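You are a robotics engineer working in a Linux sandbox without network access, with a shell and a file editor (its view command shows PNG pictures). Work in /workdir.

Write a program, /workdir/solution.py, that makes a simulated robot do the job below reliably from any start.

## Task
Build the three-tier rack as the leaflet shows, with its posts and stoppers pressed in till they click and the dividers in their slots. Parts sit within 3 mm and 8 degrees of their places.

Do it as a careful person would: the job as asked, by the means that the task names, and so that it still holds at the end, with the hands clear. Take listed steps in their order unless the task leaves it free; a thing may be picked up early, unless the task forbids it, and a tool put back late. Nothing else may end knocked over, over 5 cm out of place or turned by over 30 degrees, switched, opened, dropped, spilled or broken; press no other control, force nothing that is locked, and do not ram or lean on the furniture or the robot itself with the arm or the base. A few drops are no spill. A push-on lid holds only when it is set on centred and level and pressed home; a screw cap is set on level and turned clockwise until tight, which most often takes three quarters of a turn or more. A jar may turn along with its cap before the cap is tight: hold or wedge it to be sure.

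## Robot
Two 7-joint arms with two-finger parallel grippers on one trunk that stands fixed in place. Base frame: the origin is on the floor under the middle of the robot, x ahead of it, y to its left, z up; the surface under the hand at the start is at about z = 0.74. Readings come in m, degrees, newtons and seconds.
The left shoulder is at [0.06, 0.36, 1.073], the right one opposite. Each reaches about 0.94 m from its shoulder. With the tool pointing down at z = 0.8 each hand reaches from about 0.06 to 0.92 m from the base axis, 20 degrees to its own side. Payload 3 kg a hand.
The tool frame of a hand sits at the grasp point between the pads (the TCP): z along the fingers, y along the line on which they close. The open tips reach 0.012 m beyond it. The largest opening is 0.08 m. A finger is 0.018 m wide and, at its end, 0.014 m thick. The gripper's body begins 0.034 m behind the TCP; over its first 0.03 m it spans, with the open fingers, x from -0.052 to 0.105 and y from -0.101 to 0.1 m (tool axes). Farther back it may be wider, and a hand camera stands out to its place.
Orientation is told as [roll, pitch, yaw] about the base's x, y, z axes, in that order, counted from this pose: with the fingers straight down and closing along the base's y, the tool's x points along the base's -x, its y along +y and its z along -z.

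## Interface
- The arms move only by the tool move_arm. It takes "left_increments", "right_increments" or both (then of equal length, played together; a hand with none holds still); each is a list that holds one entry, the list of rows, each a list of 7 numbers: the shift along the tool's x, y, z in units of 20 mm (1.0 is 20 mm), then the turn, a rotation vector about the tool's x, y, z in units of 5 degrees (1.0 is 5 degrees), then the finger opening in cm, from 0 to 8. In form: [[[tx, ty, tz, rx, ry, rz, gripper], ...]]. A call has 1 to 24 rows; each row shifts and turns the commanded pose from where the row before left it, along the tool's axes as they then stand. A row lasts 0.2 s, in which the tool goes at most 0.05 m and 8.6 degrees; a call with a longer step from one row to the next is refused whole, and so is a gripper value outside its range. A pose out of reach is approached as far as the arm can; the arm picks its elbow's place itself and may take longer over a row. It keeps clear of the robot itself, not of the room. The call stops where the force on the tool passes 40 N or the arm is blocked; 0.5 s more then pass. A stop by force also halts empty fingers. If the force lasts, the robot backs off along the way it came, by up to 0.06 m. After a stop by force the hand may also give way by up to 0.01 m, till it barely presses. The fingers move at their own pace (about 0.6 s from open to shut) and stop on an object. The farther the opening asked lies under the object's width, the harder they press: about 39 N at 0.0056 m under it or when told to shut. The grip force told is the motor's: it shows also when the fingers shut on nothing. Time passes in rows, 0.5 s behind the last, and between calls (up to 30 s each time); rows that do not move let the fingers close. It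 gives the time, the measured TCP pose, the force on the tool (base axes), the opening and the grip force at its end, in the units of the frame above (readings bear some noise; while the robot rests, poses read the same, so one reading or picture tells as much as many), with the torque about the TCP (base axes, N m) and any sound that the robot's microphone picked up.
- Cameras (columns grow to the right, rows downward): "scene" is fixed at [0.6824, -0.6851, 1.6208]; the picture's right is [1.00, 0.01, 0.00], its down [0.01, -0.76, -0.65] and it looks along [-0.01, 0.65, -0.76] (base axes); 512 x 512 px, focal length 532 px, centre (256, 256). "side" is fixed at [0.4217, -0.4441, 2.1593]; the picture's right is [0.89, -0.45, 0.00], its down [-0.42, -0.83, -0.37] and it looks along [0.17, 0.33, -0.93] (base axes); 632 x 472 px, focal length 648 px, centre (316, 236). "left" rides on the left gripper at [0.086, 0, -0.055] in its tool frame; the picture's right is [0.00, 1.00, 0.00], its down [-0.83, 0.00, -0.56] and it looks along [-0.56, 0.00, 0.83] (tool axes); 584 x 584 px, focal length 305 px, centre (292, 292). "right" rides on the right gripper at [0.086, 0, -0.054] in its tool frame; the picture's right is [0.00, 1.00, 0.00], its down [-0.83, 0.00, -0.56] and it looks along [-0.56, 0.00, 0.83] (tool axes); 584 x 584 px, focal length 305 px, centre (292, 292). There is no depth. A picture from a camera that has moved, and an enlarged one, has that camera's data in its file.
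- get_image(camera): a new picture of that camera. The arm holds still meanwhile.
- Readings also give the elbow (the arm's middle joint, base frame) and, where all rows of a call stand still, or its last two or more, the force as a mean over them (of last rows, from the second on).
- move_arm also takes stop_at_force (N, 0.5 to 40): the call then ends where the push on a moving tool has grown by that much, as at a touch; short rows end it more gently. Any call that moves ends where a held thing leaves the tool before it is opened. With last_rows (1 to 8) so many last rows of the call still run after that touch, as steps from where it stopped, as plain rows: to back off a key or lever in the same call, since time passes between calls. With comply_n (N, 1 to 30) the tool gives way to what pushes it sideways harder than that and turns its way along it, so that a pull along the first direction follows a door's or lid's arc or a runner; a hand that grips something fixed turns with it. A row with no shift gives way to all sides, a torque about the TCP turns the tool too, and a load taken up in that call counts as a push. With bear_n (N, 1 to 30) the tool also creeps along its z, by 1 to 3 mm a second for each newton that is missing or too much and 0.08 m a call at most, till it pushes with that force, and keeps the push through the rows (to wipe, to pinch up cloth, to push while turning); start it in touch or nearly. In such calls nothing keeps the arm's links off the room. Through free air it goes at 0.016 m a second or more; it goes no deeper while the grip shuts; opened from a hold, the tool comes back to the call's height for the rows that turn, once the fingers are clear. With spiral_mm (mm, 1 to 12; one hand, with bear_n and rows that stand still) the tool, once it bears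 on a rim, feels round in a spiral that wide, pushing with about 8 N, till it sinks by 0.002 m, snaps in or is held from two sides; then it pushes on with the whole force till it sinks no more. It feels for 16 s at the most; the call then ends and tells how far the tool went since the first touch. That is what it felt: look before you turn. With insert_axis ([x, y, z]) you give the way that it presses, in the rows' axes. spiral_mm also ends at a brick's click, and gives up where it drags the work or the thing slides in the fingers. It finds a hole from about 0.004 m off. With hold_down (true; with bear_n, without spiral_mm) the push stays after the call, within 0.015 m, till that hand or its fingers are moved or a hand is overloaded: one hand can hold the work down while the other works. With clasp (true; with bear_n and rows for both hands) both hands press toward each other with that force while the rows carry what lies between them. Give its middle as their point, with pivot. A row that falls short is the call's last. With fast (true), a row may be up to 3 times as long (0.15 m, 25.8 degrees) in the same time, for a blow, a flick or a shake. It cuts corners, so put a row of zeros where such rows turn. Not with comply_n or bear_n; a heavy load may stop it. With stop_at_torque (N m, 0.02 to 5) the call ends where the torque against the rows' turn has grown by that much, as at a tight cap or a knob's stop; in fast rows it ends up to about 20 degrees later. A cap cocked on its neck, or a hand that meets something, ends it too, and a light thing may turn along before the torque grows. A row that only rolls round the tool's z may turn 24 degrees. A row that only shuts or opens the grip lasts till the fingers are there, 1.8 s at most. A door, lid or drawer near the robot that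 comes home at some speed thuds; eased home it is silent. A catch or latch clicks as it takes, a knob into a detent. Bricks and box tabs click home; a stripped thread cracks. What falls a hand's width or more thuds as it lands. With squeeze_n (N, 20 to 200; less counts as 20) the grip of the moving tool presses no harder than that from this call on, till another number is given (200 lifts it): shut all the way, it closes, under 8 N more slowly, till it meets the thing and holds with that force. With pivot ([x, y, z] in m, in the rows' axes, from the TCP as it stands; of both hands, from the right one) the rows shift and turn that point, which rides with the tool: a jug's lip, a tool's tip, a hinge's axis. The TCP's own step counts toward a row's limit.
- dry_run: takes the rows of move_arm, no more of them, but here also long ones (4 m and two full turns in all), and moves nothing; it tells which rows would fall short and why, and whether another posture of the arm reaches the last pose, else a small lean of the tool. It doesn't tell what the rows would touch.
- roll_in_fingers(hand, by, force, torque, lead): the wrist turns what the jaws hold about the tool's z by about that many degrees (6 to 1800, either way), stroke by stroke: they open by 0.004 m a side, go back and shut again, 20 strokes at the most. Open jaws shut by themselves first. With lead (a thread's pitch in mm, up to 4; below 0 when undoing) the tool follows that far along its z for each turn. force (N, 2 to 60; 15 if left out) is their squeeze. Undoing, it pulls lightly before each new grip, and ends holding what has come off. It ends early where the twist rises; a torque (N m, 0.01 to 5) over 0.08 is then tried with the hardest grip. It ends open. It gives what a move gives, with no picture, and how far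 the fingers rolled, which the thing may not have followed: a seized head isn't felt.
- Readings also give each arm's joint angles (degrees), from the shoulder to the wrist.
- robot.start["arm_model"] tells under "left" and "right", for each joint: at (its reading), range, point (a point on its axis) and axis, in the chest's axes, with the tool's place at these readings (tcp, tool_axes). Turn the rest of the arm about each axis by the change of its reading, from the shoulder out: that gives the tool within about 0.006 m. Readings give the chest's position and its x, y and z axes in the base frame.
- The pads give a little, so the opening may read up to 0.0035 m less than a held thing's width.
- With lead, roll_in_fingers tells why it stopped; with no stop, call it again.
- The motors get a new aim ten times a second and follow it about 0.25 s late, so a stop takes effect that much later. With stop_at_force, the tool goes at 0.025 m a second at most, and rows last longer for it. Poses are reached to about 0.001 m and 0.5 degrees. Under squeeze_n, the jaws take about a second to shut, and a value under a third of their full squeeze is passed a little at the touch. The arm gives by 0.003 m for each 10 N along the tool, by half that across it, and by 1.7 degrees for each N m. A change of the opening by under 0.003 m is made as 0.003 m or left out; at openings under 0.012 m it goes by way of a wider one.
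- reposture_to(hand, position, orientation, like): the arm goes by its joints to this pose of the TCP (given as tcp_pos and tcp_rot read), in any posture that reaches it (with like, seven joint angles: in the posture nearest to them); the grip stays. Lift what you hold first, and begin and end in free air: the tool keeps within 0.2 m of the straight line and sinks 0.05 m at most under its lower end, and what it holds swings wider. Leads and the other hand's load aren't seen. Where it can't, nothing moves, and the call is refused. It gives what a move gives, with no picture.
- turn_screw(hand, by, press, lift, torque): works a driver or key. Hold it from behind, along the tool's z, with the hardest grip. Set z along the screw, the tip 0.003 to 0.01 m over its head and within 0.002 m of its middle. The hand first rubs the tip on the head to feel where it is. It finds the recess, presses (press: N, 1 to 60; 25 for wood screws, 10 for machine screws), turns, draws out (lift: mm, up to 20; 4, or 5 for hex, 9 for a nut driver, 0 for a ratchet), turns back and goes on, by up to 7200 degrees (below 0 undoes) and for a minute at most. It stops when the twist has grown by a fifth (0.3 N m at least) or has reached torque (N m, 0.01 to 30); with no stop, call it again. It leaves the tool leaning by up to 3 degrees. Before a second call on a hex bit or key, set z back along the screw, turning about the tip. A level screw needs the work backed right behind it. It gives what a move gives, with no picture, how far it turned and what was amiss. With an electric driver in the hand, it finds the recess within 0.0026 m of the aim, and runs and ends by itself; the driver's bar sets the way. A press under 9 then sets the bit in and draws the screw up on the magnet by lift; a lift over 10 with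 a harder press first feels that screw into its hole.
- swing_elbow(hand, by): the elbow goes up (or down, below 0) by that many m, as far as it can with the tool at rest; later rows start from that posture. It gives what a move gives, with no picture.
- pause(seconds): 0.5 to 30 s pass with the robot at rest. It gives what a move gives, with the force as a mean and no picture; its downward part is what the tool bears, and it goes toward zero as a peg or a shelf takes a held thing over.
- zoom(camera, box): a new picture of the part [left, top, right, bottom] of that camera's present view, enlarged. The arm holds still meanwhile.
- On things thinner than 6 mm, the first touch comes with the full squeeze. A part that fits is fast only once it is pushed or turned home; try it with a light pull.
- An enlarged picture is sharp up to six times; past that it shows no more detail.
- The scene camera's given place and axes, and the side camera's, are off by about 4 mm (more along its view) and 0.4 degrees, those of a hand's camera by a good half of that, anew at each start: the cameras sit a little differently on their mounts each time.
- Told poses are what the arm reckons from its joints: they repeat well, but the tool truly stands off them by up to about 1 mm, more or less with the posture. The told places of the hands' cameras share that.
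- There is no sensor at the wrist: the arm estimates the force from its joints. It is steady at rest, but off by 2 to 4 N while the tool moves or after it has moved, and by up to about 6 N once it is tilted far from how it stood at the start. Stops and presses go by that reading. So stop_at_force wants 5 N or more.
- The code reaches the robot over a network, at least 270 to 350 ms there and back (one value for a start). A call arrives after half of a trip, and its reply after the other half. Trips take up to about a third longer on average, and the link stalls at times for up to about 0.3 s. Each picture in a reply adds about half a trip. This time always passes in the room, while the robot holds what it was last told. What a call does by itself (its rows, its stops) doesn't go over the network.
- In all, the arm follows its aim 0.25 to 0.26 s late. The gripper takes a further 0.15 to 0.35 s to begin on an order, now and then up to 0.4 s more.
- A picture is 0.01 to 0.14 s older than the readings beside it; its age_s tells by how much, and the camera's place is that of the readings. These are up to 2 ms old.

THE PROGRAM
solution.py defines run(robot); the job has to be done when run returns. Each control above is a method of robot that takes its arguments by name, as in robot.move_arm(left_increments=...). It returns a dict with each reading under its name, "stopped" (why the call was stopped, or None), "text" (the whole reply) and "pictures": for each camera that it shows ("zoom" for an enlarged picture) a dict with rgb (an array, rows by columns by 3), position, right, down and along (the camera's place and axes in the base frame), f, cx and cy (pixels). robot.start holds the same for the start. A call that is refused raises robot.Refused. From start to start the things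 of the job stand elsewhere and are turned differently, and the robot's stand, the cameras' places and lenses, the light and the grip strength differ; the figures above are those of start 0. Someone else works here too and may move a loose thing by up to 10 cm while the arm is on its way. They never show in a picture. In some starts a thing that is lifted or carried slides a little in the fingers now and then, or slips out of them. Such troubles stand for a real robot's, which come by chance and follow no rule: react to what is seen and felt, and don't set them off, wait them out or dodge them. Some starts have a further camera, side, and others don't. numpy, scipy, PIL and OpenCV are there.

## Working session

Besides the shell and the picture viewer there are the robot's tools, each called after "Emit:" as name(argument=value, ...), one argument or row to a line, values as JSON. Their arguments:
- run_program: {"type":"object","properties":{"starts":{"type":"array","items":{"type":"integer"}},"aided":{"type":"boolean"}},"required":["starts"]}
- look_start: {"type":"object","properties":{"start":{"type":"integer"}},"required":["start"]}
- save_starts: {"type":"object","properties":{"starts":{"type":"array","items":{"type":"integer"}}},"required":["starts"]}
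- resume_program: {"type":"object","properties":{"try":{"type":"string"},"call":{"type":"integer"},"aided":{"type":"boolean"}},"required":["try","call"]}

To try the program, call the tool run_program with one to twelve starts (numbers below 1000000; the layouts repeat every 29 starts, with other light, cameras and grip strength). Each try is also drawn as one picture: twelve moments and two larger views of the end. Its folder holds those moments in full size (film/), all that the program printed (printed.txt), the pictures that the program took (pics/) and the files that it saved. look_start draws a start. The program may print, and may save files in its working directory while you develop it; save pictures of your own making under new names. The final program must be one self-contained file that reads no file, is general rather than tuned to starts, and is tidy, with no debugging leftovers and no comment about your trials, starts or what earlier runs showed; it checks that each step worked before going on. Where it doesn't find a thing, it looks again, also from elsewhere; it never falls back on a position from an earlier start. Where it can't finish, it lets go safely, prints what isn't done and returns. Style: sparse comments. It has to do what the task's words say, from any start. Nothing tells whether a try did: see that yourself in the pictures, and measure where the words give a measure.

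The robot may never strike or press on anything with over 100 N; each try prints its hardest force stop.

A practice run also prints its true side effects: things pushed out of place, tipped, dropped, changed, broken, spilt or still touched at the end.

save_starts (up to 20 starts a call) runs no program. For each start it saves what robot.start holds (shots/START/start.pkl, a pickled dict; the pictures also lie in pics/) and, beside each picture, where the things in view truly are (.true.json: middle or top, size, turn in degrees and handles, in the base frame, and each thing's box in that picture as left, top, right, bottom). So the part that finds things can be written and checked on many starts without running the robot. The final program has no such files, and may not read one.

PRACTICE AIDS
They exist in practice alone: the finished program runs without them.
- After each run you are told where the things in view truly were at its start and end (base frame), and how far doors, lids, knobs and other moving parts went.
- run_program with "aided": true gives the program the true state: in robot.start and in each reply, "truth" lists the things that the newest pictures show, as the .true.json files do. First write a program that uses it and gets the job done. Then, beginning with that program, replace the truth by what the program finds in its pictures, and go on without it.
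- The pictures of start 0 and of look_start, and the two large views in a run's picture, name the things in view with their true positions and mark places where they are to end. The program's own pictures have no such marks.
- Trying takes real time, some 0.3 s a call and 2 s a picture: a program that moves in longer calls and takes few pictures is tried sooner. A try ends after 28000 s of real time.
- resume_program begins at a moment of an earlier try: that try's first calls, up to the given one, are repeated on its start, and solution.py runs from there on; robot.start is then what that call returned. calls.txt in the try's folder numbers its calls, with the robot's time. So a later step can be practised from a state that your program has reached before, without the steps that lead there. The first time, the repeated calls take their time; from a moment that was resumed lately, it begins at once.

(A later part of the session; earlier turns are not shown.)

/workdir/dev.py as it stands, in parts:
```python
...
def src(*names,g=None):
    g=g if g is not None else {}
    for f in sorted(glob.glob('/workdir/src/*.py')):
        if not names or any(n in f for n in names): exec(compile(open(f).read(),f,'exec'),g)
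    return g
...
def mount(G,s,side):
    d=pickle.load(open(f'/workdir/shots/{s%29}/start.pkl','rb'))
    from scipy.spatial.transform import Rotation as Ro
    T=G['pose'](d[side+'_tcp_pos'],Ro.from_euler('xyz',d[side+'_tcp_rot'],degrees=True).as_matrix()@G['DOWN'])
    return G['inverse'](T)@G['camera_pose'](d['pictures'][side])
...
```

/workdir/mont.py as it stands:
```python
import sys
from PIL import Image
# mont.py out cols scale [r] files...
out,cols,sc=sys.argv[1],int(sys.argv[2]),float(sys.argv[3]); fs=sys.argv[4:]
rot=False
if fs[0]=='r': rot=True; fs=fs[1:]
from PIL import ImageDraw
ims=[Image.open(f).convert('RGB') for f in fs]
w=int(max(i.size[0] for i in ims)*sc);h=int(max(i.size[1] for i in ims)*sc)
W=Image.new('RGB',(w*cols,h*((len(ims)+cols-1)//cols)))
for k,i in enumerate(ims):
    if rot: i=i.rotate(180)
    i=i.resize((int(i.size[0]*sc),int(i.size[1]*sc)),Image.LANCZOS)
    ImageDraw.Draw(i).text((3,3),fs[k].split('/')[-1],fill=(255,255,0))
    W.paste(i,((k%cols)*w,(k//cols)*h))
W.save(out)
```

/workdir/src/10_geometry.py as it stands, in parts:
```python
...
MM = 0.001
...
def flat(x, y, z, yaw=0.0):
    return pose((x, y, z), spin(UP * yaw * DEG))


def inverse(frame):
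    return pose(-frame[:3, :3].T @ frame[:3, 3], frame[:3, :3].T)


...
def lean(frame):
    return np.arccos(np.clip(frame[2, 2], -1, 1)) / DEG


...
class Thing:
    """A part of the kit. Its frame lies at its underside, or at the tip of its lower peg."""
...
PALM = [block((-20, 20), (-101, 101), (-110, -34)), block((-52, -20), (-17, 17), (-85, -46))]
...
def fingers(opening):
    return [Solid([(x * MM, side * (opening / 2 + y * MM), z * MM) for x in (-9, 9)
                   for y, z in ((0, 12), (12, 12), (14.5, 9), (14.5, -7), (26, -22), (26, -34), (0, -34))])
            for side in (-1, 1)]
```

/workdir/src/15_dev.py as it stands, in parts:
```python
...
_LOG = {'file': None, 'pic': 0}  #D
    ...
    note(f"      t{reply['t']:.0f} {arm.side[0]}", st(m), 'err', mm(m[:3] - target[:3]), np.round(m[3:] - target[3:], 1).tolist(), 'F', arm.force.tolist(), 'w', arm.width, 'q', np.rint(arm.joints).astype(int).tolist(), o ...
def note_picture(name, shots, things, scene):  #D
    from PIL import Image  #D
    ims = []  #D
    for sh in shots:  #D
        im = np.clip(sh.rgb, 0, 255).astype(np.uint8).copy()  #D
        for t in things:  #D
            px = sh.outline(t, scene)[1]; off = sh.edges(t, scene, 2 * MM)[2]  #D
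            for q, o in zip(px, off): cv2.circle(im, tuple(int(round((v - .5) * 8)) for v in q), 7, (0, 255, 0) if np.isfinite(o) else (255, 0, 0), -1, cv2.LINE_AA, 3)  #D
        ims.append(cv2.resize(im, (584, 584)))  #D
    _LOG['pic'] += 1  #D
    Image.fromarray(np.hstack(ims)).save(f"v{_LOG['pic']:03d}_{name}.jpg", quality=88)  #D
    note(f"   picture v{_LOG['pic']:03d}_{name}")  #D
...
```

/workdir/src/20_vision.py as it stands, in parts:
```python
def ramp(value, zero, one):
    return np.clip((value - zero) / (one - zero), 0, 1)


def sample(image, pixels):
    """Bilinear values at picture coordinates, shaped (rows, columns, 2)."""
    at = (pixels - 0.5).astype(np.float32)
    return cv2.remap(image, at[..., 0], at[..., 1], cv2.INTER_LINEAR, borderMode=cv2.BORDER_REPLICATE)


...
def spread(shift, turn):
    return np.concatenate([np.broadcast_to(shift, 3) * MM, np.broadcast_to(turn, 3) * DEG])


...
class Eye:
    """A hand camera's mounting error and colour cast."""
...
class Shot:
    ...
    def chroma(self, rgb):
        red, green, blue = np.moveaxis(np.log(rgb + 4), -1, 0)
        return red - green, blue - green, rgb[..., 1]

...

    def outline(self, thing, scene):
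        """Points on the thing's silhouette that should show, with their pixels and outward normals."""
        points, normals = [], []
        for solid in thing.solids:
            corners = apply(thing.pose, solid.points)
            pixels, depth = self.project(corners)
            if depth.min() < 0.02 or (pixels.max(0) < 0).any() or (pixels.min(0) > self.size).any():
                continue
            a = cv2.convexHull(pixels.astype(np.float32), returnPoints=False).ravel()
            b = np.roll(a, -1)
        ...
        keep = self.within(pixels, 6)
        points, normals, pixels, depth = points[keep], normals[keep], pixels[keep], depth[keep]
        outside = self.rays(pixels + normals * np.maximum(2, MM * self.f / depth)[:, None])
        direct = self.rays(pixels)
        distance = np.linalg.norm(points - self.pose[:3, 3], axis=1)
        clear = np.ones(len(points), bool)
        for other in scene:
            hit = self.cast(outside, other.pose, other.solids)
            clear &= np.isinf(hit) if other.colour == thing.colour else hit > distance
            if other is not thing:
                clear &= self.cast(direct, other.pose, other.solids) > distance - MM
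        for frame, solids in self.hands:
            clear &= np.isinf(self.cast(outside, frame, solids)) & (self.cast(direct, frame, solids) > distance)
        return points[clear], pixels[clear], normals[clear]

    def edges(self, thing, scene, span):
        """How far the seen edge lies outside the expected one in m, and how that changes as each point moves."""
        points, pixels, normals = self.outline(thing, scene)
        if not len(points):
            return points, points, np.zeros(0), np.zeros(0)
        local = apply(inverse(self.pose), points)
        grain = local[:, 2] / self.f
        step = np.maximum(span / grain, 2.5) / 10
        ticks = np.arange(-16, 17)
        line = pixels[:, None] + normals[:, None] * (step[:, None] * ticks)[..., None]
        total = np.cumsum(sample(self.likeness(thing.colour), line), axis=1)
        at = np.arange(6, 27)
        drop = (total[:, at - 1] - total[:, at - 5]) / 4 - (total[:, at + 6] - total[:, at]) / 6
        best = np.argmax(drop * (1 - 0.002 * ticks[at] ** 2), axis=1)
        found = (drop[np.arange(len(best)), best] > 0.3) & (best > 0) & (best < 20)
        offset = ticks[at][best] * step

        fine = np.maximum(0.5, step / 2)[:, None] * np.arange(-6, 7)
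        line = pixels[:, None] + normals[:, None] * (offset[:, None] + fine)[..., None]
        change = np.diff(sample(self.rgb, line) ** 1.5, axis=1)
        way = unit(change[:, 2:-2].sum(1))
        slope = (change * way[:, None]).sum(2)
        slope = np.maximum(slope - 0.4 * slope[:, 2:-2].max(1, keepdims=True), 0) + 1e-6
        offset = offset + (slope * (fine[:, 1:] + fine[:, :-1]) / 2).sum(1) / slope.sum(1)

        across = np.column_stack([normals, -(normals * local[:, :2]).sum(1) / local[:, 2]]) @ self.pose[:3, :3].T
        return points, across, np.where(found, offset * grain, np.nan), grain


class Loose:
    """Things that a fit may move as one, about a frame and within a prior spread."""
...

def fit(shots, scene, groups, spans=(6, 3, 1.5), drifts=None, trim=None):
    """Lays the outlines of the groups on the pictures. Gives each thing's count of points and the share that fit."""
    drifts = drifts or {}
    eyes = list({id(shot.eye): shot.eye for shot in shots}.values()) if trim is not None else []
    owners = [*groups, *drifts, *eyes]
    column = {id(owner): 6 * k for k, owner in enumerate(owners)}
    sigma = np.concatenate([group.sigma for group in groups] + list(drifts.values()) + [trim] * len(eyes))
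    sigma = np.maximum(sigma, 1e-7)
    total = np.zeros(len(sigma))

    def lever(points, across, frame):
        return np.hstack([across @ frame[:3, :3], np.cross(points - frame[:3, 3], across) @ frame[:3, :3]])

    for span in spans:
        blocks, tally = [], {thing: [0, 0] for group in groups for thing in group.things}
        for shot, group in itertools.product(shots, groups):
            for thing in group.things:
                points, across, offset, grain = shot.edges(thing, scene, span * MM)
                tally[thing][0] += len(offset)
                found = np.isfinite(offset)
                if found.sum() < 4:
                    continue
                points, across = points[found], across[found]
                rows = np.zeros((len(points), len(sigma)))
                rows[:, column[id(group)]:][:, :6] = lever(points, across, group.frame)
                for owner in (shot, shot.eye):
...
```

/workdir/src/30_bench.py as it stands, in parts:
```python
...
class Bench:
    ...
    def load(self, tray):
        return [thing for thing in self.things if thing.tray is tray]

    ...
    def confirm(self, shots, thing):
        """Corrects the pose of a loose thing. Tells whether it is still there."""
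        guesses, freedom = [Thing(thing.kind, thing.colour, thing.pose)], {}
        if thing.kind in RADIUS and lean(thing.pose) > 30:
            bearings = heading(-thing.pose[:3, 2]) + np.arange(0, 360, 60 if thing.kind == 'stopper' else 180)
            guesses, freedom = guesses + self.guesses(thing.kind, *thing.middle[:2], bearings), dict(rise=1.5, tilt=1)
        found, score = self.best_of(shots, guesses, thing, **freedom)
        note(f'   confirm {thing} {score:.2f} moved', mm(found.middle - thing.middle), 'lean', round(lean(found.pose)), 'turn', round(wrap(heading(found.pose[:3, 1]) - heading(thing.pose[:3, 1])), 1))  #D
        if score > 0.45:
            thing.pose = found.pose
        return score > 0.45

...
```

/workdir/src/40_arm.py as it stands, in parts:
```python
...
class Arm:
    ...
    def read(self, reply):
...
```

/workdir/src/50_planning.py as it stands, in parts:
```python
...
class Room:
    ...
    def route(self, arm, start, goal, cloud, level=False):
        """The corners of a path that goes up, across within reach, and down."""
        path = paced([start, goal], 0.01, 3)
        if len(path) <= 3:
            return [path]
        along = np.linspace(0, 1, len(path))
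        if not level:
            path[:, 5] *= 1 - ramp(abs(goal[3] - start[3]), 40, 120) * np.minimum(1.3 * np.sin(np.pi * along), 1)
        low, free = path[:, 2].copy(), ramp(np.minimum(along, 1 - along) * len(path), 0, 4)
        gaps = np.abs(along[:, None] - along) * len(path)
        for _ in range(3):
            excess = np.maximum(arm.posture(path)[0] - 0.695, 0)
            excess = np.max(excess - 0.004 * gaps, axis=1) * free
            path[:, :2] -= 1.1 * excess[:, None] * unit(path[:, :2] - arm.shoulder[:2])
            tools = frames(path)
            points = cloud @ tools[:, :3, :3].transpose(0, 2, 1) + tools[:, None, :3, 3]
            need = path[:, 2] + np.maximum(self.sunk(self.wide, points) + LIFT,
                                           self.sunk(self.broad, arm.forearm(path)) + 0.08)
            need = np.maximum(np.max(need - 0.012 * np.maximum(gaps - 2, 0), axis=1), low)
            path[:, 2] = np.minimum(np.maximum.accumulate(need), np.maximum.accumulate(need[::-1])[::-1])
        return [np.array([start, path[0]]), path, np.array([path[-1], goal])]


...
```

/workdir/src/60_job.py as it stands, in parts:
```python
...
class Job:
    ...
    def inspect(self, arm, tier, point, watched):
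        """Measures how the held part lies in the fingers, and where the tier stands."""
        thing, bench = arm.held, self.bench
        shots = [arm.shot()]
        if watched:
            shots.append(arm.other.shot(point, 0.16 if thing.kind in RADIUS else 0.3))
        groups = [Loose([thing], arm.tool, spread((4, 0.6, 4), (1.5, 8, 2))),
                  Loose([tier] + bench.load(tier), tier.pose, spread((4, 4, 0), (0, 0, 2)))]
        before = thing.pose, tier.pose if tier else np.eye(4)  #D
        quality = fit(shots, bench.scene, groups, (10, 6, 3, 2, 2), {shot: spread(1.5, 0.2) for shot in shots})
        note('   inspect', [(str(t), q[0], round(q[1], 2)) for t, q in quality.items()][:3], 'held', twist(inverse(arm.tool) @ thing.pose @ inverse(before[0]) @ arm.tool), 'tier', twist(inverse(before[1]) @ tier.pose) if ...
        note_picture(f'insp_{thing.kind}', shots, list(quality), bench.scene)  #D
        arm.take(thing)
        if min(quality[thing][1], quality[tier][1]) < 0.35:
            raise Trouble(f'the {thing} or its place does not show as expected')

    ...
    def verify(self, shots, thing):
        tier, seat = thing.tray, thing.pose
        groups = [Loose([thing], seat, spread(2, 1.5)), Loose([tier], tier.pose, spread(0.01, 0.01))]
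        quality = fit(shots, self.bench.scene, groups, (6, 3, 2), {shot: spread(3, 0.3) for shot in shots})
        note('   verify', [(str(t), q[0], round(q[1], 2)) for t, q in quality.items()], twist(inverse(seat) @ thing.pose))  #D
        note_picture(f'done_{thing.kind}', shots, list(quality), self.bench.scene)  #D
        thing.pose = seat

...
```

Emit:
run_program(
  starts=[23,13,21],
)

```text
start 23: the program ran to its end; ended at 365 s after 166 calls; force stops 0; side effects: rack post6 is still touched; picture: runs/010_start23/film.png
truly, at the start (base frame, m): lavender rack tray middle [0.745, -0.05, 0.769], turned -90.0 degrees; pink rack tray middle [0.783, 0.215, 0.769], turned -90.0 degrees; teal rack tray middle [0.79, -0.315, 0.769], turned -90.0 degrees; yellow divider middle [0.627, -0.24, 0.769], turned -90.0 degrees; yellow divider middle [0.627, -0.292, 0.769], turned -90.0 degrees; yellow divider middle [0.627, -0.344, 0.769], turned -90.0 degrees; yellow divider middle [0.627, -0.396, 0.769], turned -90.0 degrees; white rack post middle [0.59, 0.305, 0.796], turned 180.0 degrees; white rack post middle [0.59, 0.253, 0.796], turned 180.0 degrees; white rack post middle [0.59, 0.201, 0.796], turned 180.0 degrees; white rack post middle [0.59, 0.149, 0.796], turned 180.0 degrees; white rack post middle [0.645, 0.305, 0.796], turned 180.0 degrees; white rack post middle [0.645, 0.253, 0.796], turned 180.0 degrees; white rack post middle [0.645, 0.201, 0.796], turned 180.0 degrees; white rack post middle [0.645, 0.149, 0.796], turned 180.0 degrees; white corner stopper middle [0.562, 0.103, 0.76], turned 8.0 degrees
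truly, at the end (base frame, m): lavender rack tray middle [0.743, -0.049, 0.769], turned -90.0 degrees; pink rack tray middle [0.744, -0.049, 0.874], turned -90.0 degrees; teal rack tray middle [0.79, -0.315, 0.769], turned -90.0 degrees; yellow divider middle [0.627, -0.24, 0.769], turned -90.0 degrees; yellow divider middle [0.743, -0.08, 0.773], turned -90.0 degrees; yellow divider middle [0.744, -0.018, 0.773], turned -90.0 degrees; yellow divider middle [0.627, -0.396, 0.769], turned -90.0 degrees; white rack post middle [0.674, -0.148, 0.821], turned 178.0 degrees; white rack post middle [0.59, 0.253, 0.796], turned 180.0 degrees; white rack post middle [0.59, 0.201, 0.796], turned 180.0 degrees; white rack post middle [0.812, -0.148, 0.821], turned -179.0 degrees; white rack post middle [0.813, 0.05, 0.821], turned -166.0 degrees; white rack post middle [0.645, 0.253, 0.796], turned 180.0 degrees; white rack post middle [0.814, 0.05, 0.959], turned -150.0 degrees; white rack post middle [0.675, 0.05, 0.821], turned 178.0 degrees; white corner stopper middle [0.561, 0.105, 0.76], turned 109.0 degrees
Trying again: the white post or its place does not show as expected.
The rack is not finished: a part is still in the hand.

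start 13: the program ran to its end; ended at 398 s after 184 calls; force stops 0; side effects: rack post6 is still touched; picture: runs/010_start13/film.png
truly, at the start (base frame, m): lavender rack tray middle [0.805, -0.123, 0.769], turned -92.0 degrees; pink rack tray middle [0.788, 0.148, 0.769], turned -89.0 degrees; teal rack tray middle [0.801, -0.381, 0.769], turned -89.0 degrees; yellow divider middle [0.637, -0.308, 0.769], turned -89.0 degrees; yellow divider middle [0.638, -0.36, 0.769], turned -89.0 degrees; yellow divider middle [0.638, -0.412, 0.769], turned -89.0 degrees; yellow divider middle [0.639, -0.464, 0.769], turned -89.0 degrees; white rack post middle [0.594, 0.236, 0.796], turned -179.0 degrees; white rack post middle [0.595, 0.184, 0.796], turned -179.0 degrees; white rack post middle [0.595, 0.132, 0.796], turned -179.0 degrees; white rack post middle [0.596, 0.08, 0.796], turned -179.0 degrees; white rack post middle [0.649, 0.237, 0.796], turned -179.0 degrees; white rack post middle [0.65, 0.185, 0.796], turned -179.0 degrees; white rack post middle [0.65, 0.133, 0.796], turned -179.0 degrees; white rack post middle [0.651, 0.081, 0.796], turned -179.0 degrees; white corner stopper middle [0.61, 0.041, 0.76], turned -94.0 degrees
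truly, at the end (base frame, m): lavender rack tray middle [0.71, -0.118, 0.769], turned -89.0 degrees; pink rack tray middle [0.711, -0.118, 0.874], turned -89.0 degrees; teal rack tray middle [0.801, -0.381, 0.769], turned -89.0 degrees; yellow divider middle [0.637, -0.308, 0.769], turned -89.0 degrees; yellow divider middle [0.71, -0.087, 0.773], turned -89.0 degrees; yellow divider middle [0.71, -0.149, 0.773], turned -89.0 degrees; yellow divider middle [0.639, -0.464, 0.769], turned -89.0 degrees; white rack post middle [0.64, -0.02, 0.821], turned 180.0 degrees; white rack post middle [0.595, 0.184, 0.796], turned -179.0 degrees; white rack post middle [0.782, -0.216, 0.926], turned -176.0 degrees; white rack post middle [0.781, -0.215, 0.821], turned -178.0 degrees; white rack post middle [0.777, -0.017, 0.821], turned -165.0 degrees; white rack post middle [0.65, 0.185, 0.796], turned -179.0 degrees; white rack post middle [0.779, -0.018, 0.959], turned -146.0 degrees; white rack post middle [0.643, -0.218, 0.821], turned 177.0 degrees; white corner stopper middle [0.614, 0.041, 0.76], turned -4.0 degrees
Trying again: the white post or its place does not show as expected.
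The rack is not finished: a part is still in the hand.

start 21: the program ran to its end; ended at 183 s after 75 calls; force stops 0; side effects: none; picture: runs/010_start21/film.png
truly, at the start (base frame, m): lavender rack tray middle [0.876, -0.106, 0.769], turned 170.0 degrees; pink rack tray middle [0.883, 0.215, 0.769], turned -90.0 degrees; teal rack tray middle [0.928, -0.371, 0.769], turned -175.0 degrees; yellow divider middle [0.727, -0.24, 0.769], turned -90.0 degrees; yellow divider middle [0.727, -0.292, 0.769], turned -90.0 degrees; yellow divider middle [0.727, -0.344, 0.769], turned -90.0 degrees; yellow divider middle [0.727, -0.396, 0.769], turned -90.0 degrees; white rack post middle [0.69, 0.305, 0.796], turned -180.0 degrees; white rack post middle [0.69, 0.253, 0.796], turned 180.0 degrees; white rack post middle [0.69, 0.201, 0.796], turned 180.0 degrees; white rack post middle [0.69, 0.149, 0.796], turned 180.0 degrees; white rack post middle [0.745, 0.305, 0.796], turned -180.0 degrees; white rack post middle [0.745, 0.253, 0.796], turned -180.0 degrees; white rack post middle [0.745, 0.201, 0.796], turned -180.0 degrees; white rack post middle [0.745, 0.149, 0.796], turned -180.0 degrees; white corner stopper middle [0.735, 0.115, 0.76], turned -6.0 degrees
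truly, at the end (base frame, m): lavender rack tray middle [0.802, -0.028, 0.769], turned -90.0 degrees; pink rack tray middle [0.883, 0.215, 0.769], turned -90.0 degrees; teal rack tray middle [0.928, -0.371, 0.769], turned -175.0 degrees; yellow divider middle [0.758, -0.162, 0.751], turned 178.0 degrees; yellow divider middle [0.727, -0.292, 0.769], turned -90.0 degrees; yellow divider middle [0.727, -0.344, 0.769], turned -90.0 degrees; yellow divider middle [0.727, -0.396, 0.769], turned -90.0 degrees; white rack post middle [0.69, 0.305, 0.796], turned -180.0 degrees; white rack post middle [0.69, 0.253, 0.796], turned -180.0 degrees; white rack post middle [0.69, 0.201, 0.796], turned -180.0 degrees; white rack post middle [0.69, 0.149, 0.796], turned -180.0 degrees; white rack post middle [0.745, 0.305, 0.796], turned -180.0 degrees; white rack post middle [0.745, 0.253, 0.796], turned -180.0 degrees; white rack post middle [0.745, 0.201, 0.796], turned -180.0 degrees; white rack post middle [0.745, 0.149, 0.796], turned -180.0 degrees; white corner stopper middle [0.735, 0.112, 0.76], turned -96.0 degrees
Trying again: the right arm was stopped: stopped in row 6 (right hand): the held thing left the tool; the commanded pose is now the measured one.
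The rack is not finished: a part is still in the hand.
```

```bash
cd /workdir/runs; grep -v '^      t' 010_start23/log.txt | tail -22 | cut -c1-290; echo; grep -v '^      t' 010_start13/log.txt | tail -7 | cut -c1-290; echo; tail -22 010_start21/log.txt | cut -c1-260; python3 ../mont.py /tmp/m.png 2 0.7 $(ls 010_start23/v*.jpg | tail -4 | grep -v pick) $(ls 010_start13/v*.jpg | tail -1) 010_start21/film/*$(ls 010_start21/film | tail -1)  $(ls 010_start21/v*laid*.jpg | tail -1)
```

```text
pick pink tray at [0.7834 0.2142 0.7693] left cost 1.37 (0.7835 0.3057 0.7792 -0.1 0.0 -12.0)
   confirm pink tray 0.90 moved [-0.2, 0.6, -0.1] lean 0 turn -0.0
   picture v021_pick_tray
   grip (0.7835 0.3063 0.7790 -0.1 0.0 -12.0) 0.022 cost 1.39
   aim (0.7430 0.0420 0.8844 -0.1 0.0 -12.0)
   watch 47 cost 2.35 (0.6920 -0.2415 1.0015 75.0 0.0 -36.0)
   inspect [('pink tray', 524, 0.92), ('lavender tray', 219, 0.91), ('yellow divider', 128, 0.73)] held [-0.0, 0.0, 0.3, -0.3, -0.3, 0.0] tier [0.1, -0.3, -0.0, 0.0, -0.0, -0.1] drift [-0.4, -0.4, -0.0, -0.4, -0.0, 0.0] [-0.1, 0.7, 0.2, 0.0, -0.0, -0.0]
   picture v022_insp_tray
   down to -0.2 mm, aside [0.4, 0.4]
   verify [('pink tray', 395, 0.95), ('lavender tray', 48, 0.92)] [0.2, -0.1, 0.2, -0.1, -0.2, 0.0]
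   picture v023_done_tray
STEP post pink [0.8132 0.0493 0.8803]
pick white post at [0.6455 0.2004 0.7966] left cost 2.15 (0.6455 0.2004 0.8201 -75.0 0.0 -24.0)
   confirm white post 0.76 moved [0.1, 0.1, 0.2] lean 0 turn -0.0
   picture v024_pick_post
   grip (0.6455 0.2005 0.8203 -75.0 0.0 -24.0) 0.032 cost 2.15
   aim (0.8136 0.0489 0.9497 -45.2 -0.0 -24.0)
   watch 29 cost 2.24 (0.6725 -0.0911 1.0294 45.0 0.0 -36.0)
   inspect [('white post', 121, 0.17), ('pink tray', 369, 0.94)] held [0.2, -0.1, -0.3, 0.7, -0.4, -0.6] tier [-0.3, 0.5, -0.0, -0.0, -0.0, -0.1] drift [-0.9, 0.3, -0.0, 0.0, 0.0, 0.0] [0.1, 1.2, 1.0, 0.1, -0.0, -0.0]
   picture v025_insp_post
TROUBLE the white post or its place does not show as expected
GIVEUP a part is still in the hand

   grip (0.6503 0.1331 0.8200 -75.0 0.0 -24.0) 0.032 cost 2.30
   aim (0.7780 -0.0179 0.9489 -44.2 0.0 -24.0)
   watch 29 cost 2.24 (0.6377 -0.1587 1.0287 45.0 0.0 -36.0)
   inspect [('white post', 119, 0.16), ('pink tray', 361, 0.87), ('white post', 76, 0.53)] held [1.1, 0.0, 1.4, 0.2, -2.1, -0.0] tier [0.0, 0.2, 0.0, 0.0, -0.0, 0.2] drift [-0.7, -0.2, 0.3, -0.1, -0.0, 0.1] [0.1, 0.6, 0.4, 0.1, 0.0, -0.0]
   picture v028_insp_post
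TROUBLE the white post or its place does not show as expected
GIVEUP a part is still in the hand

      t158 r (0.8025 -0.1208 0.8072 180.0 -0.1 0.0) err [-0.3, -0.1, -0.1] [-0.1, -0.0, 0.1] F [-0.6, 0.7, -0.8] w 0.0221 q [2, 68, 29, 56, -30, 63, -151]   
      t160 r (0.8031 -0.1206 0.8383 180.1 -0.1 0.1) err [0.3, 0.3, -0.6] [0.1, -0.1, 0.1] F [-0.4, 1.0, -0.4] w 0.0799 q [2, 65, 30, 57, -29, 65, -151]   
   confirm lavender tray 0.88 moved [0.3, 0.7, 0.2] lean 0 turn 0.1
   picture v006_laid_tray
STEP divider lavender [ 0.8023 -0.0597  0.7532]
pick yellow divider at [ 0.7266 -0.2397  0.7692] right cost 0.72 (0.7266 -0.2397 0.7812 0.0 0.0 -12.0)
      t167 r (0.7316 -0.2327 0.8229 10.9 0.1 -8.3) err [0.2, -0.4, 0.2] [-0.4, 0.1, 0.1] F [-0.4, 0.2, -0.7] w 0.05 q [8, 39, 3, 102, -3, 30, 2]   
      t169 r (0.7268 -0.2402 0.8213 0.0 0.1 -11.8) err [0.2, -0.5, 0.1] [-0.0, 0.1, 0.2] F [-0.2, 1.6, -0.3] w 0.05 q [12, 38, -2, 106, -3, 24, 13]   
   confirm yellow divider 0.91 moved [-0.2, -0.7, -0.0] lean 0 turn -0.0
   picture v007_pick_divider
   grip (0.7264 -0.2404 0.7812 -0.0 0.0 -12.0) 0.020 cost 0.74
      t171 r (0.7266 -0.2403 0.8187 0.0 0.1 -11.8) err [0.2, 0.1, 0.5] [0.0, 0.1, 0.2] F [-0.5, 1.2, -0.7] w 0.0201 q [12, 38, -2, 106, -3, 24, 13]   
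      t172 r (0.7263 -0.2406 0.8089 0.0 0.1 -11.8) err [-0.1, -0.2, -0.3] [0.0, 0.1, 0.2] F [-0.4, 2.2, 0.7] w 0.0201 q [12, 39, -2, 106, -3, 23, 13]   
      t175 r (0.7266 -0.2401 0.7812 0.0 -0.3 -12.2) err [0.2, 0.3, 0.0] [0.0, -0.3, -0.2] F [-0.4, 1.5, 0.7] w 0.0201 q [12, 43, -2, 105, -3, 20, 14] {'stop_at_force': 10}  
      t176 r (0.7266 -0.2401 0.7808 0.0 -0.3 -12.2) err [0.2, 0.2, -0.4] [0.0, -0.2, -0.1] F [-0.2, 1.4, 0.4] w 0.0041 q [12, 43, -2, 105, -3, 20, 14]   
      t178 r (0.7264 -0.2401 0.8109 0.0 -0.3 -12.1) err [-0.1, 0.1, -0.1] [0.0, -0.1, 0.0] F [-0.4, 1.0, -1.0] w 0.0041 q [12, 39, -2, 106, -3, 22, 14]   
   aim (0.8025 -0.0597 0.7849 0.1 0.0 -12.0)
      t180 r (0.7786 -0.1182 0.8410 -0.1 -0.3 -12.0) err [-23.9, -58.5, 0.1] [-0.1, -0.3, 0.0] F [0.0, -0.3, 0.2] w 0.0 q [21, 48, -3, 84, -4, 37, 23]  stopped in row 6 (right hand): the held thing left the tool; the commanded pose is now the measured one 
TROUBLE the right arm was stopped: stopped in row 6 (right hand): the held thing left the tool; the commanded pose is now the measured one
      t181 l (0.7790 0.2042 0.9513 -170.2 0.2 25.0) err [0.3, -0.4, -0.0] [-0.1, 0.1, 0.0] F [0.8, 0.5, -0.3] w 0.0799 q [-9, 34, 25, 98, -42, 32, -128]   
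      t182 l (0.7790 0.2042 0.9915 -170.2 0.2 25.0) err [0.2, -0.2, 0.2] [-0.1, 0.1, 0.0] F [-0.3, 0.0, -1.1] w 0.0799 q [-10, 31, 27, 98, -39, 36, -131]   
GIVEUP a part is still in the hand
```

View /tmp/m.png

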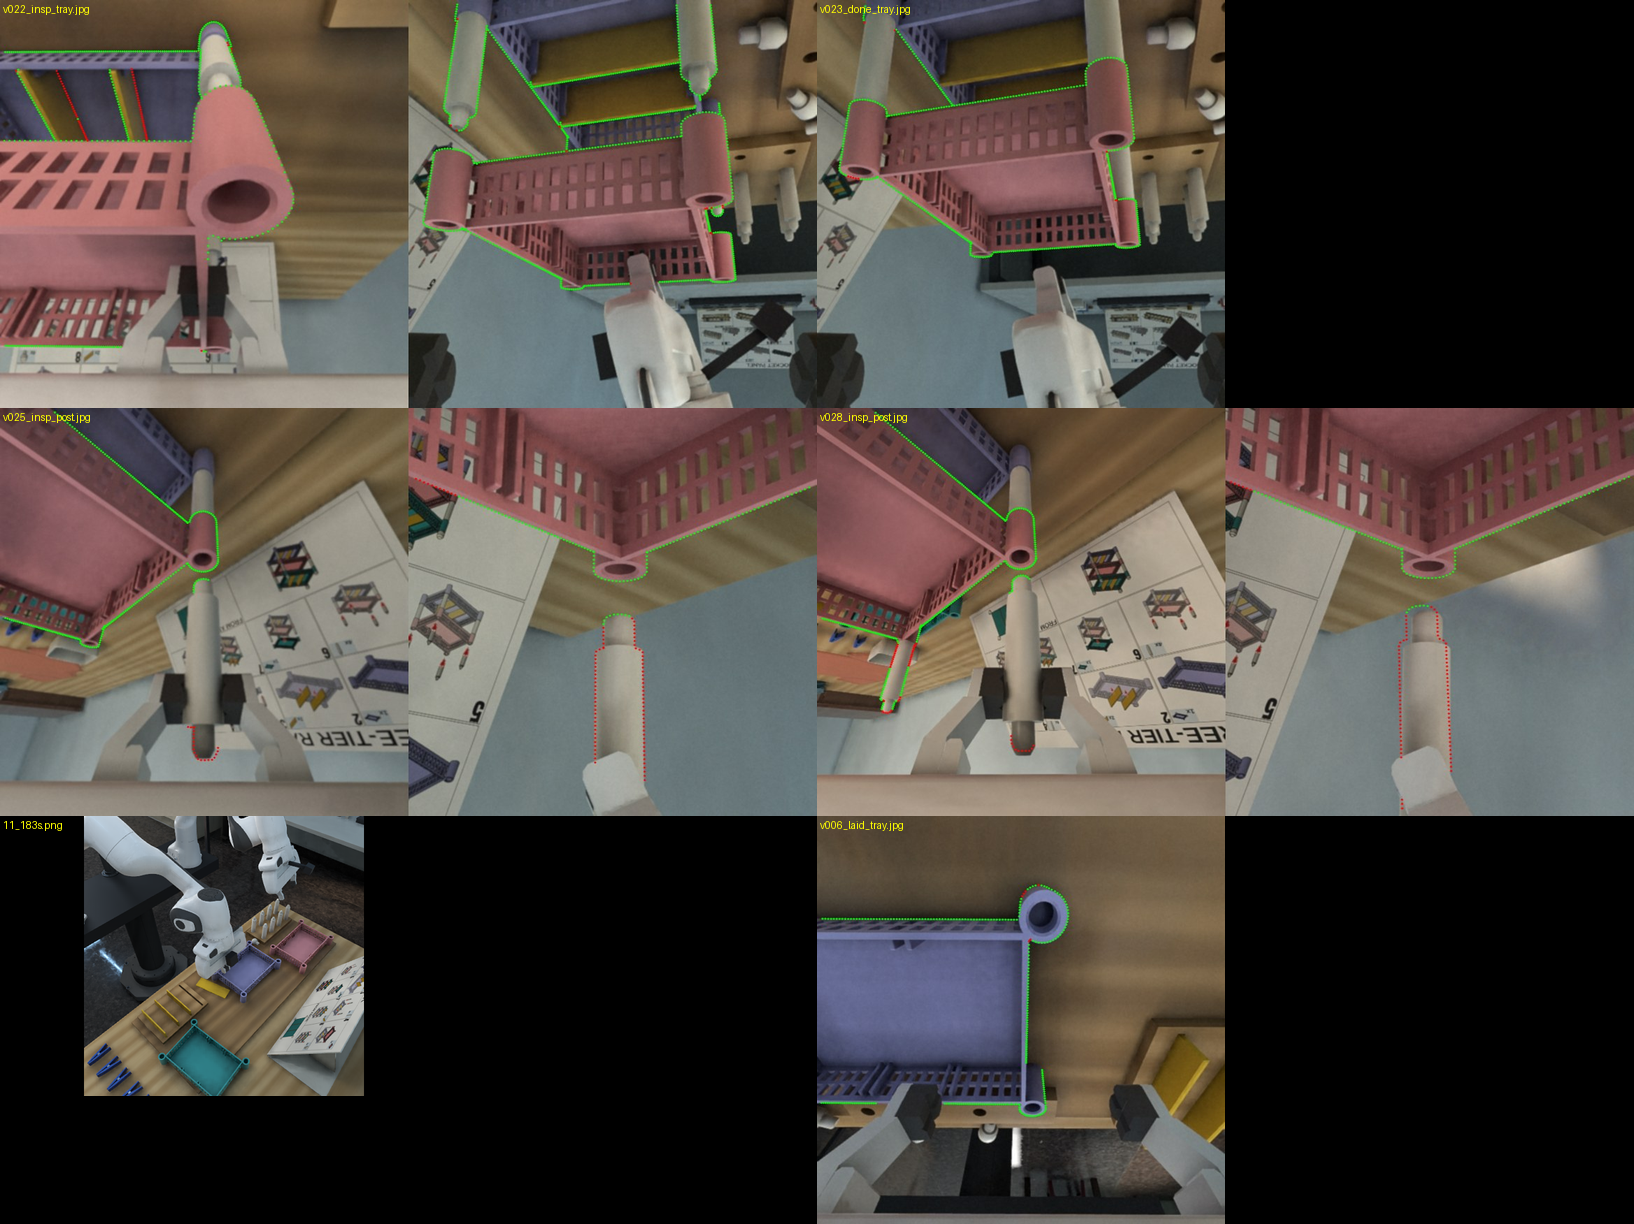

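```bash
cd /workdir && python3 - <<'EOF'
p='/workdir/src/20_vision.py'; s=open(p).read()
s=s.replace('''    def outline(self, thing, scene):
''','''    def outline(self, thing, scene, faint=False):
''')
s=s.replace('''            clear &= np.isinf(hit) if other.colour == thing.colour else hit > distance
''','''            blends = other is thing or (other.colour == thing.colour and not faint)
            clear &= np.isinf(hit) if blends else hit > distance + 4 * MM * (other.colour == thing.colour)
''')
s=s.replace('''    def edges(self, thing, scene, span):
        """How far the seen edge lies outside the expected one in m, and how that changes as each point moves."""
        points, pixels, normals = self.outline(thing, scene)
''','''    def edges(self, thing, scene, span, faint=False):
        """How far the seen edge lies outside the expected one in m, and how that changes as each point moves."""
        faint = faint and thing.colour == 'white'
        points, pixels, normals = self.outline(thing, scene, faint)
''')
s=s.replace('''        drop = (total[:, at - 1] - total[:, at - 5]) / 4 - (total[:, at + 6] - total[:, at]) / 6
''','''        inside = (total[:, at - 1] - total[:, at - 5]) / 4
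        drop = inside - (total[:, at + 6] - total[:, at]) / 6
        if faint:
            u, v, light = self.chroma(sample(self.rgb, line))
            tone = np.cumsum(np.dstack([3 * u, 3 * v, np.log(light + 4)]), axis=1)
            jump = np.linalg.norm(tone[:, at - 1] - tone[:, at - 4] - tone[:, at + 3] + tone[:, at], axis=2) / 3
            drop = np.maximum(drop, 0.7 * ramp(inside, 0.2, 0.6) * jump / (jump + 0.2))
''')
s=s.replace("drifts=None, trim=None):","drifts=None, trim=None, faint=False):").replace("shot.edges(thing, scene, span * MM)","shot.edges(thing, scene, span * MM, faint)")
open(p,'w').write(s)
p='/workdir/src/15_dev.py'; s=open(p).read()
s=s.replace("def note_picture(name, shots, things, scene):","def note_picture(name, shots, things, scene, faint=False):").replace("px = sh.outline(t, scene)[1]; off = sh.edges(t, scene, 2 * MM)[2]","px = sh.outline(t, scene, faint and t.colour == 'white')[1]; off = sh.edges(t, scene, 2 * MM, faint)[2]")
s+='''def note_state(name, job, shots, **more):  #D
    import pickle  #D
    b = job.bench; idx = lambda t: b.things.index(t) if t in b.things else None  #D
    d = dict(things=[(t.kind, t.colour, t.pose, idx(t.tray)) for t in b.things], kit=b.kit and b.kit.pose, leaflet=b.leaflet and b.leaflet.pose, bare=np.packbits(b.bare), site=job.site,  #D
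             arms={a.side: dict(tool=a.tool, stance=a.stance, held=idx(a.held), hold=a.hold, trim=a.eye.trim, woods=a.eye.woods, opening=a.opening, width=a.width) for a in job.arms},  #D
             shots=[dict(side='left' if s.eye is job.left.eye else 'right', told=s.told, f=s.f, centre=s.centre, wood=s.wood, hands=[(h[0], [x.points for x in h[1]]) for h in s.hands]) for s in shots], **more)  #D
    pickle.dump(d, open(f"s{_LOG['pic'] + 1:03d}_{name}.pkl", 'wb'))  #D
'''
open(p,'w').write(s)
p='/workdir/src/60_job.py'; s=open(p).read()
s=s.replace("        quality = fit(shots, bench.scene, groups, (10, 6, 3, 2, 2), {shot: spread(1.5, 0.2) for shot in shots})\n","        note_state('insp', self, shots, tier=bench.things.index(tier))  #D\n        drifts = {shot: spread(1.5, 0.2) for shot in shots}\n        quality = fit(shots, bench.scene, groups, (10, 6, 3, 2, 2), drifts, faint=True)\n")
s=s.replace("shots, list(quality), bench.scene)  #D","shots, list(quality), bench.scene, True)  #D").replace("shots, list(quality), self.bench.scene)  #D","shots, list(quality), self.bench.scene, True)  #D")
s=s.replace("{shot: spread(3, 0.3) for shot in shots})","{shot: spread(3, 0.3) for shot in shots}, faint=True)")
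s=s.replace("if min(quality[thing][1], quality[tier][1]) < 0.35:","if quality[thing][1] < 0.25 or quality[tier][1] < 0.35:")
open(p,'w').write(s)
p='/workdir/src/30_bench.py'; s=open(p).read()
s=s.replace("dict(rise=1.5, tilt=1)","dict(rise=1, tilt=0.2)")
open(p,'w').write(s)
p='/workdir/src/50_planning.py'; s=open(p).read()
s=s.replace("low, free = path[:, 2].copy(), ramp(","low, free = min(start[2], goal[2]), ramp(")
open(p,'w').write(s)
EOF
cat > t_faint.py <<'EOF'
from dev import *
G=src('10_','15_','20_','30_'); globals().update(G)
import os
for run,tier,post in (('010_start23',(.744,-.049,.854,90),(.814,.05,.959)),('010_start13',(.711,-.118,.854,91),(.779,-.018,.959))):
    fs=sorted(glob.glob(f'/workdir/runs/{run}/pics/*.png'))[-2:]; shots=[]
    for f in fs:
        p=load(f); shots.append(Shot(p,Eye(),[],wood=np.array([.19,-.32,100.]) if 'zoom' in f else None))
    T=shots[0].told@inverse(mount(G,23,'left'))
    for sh in shots: sh.hands=[(T,fingers(.018)+PALM)]
    t=Thing('tray','pink',flat(*tier)); q=Thing('post','white',flat(post[0]+.003,post[1]-.002,post[2]-.0455))
    print(fit(shots,[t,q],[Loose([q],T,spread((4,2,4),(1.5,8,2))),Loose([t],t.pose,spread((4,4,0),(0,0,2)))],(10,6,3,2,2),{s:spread(1.5,.2) for s in shots},faint=True).values(),q.middle,lean(q.pose))
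    os.chdir('/tmp'); note_picture('f',shots,[t,q],[t,q],True)
EOF
python3 t_faint.py; python3 mont.py /tmp/m.png 1 1 /tmp/v00[12]_f.jpg
```

```text
dict_values([(197, 0.8527918781725888), (368, 0.9510869565217391)]) [0.8149 0.0483 0.959 ] 0.09317834477209079
dict_values([(196, 0.8979591836734694), (369, 0.926829268292683)]) [ 0.7799 -0.0184  0.9588] 0.42235762422799
```

View /tmp/m.png

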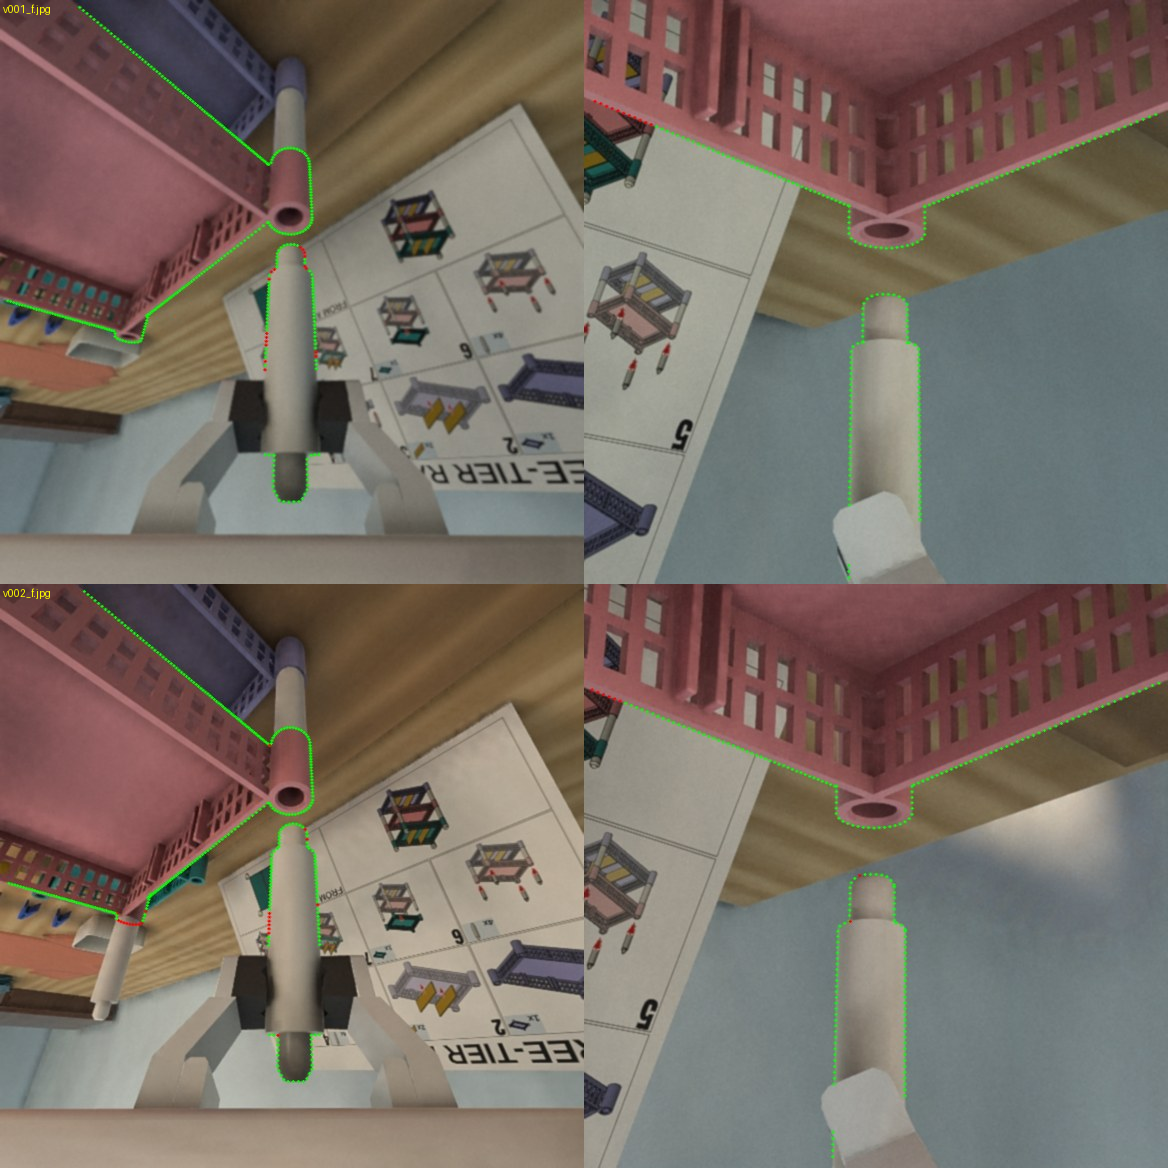

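```bash
cd /workdir && wc -l src/* && cat build.sh
```

```text
  156 src/10_geometry.py
   35 src/15_dev.py
  260 src/20_vision.py
  231 src/30_bench.py
  219 src/40_arm.py
  180 src/50_planning.py
  417 src/60_job.py
 1498 total
#!/bin/sh
# build.sh [final]
cd /workdir
if [ "$1" = final ]; then cat src/*.py | grep -v '  #D$' > solution.py; else cat src/*.py > solution.py; fi
python3 -c "import ast;ast.parse(open('solution.py').read())" && wc -l solution.py
```

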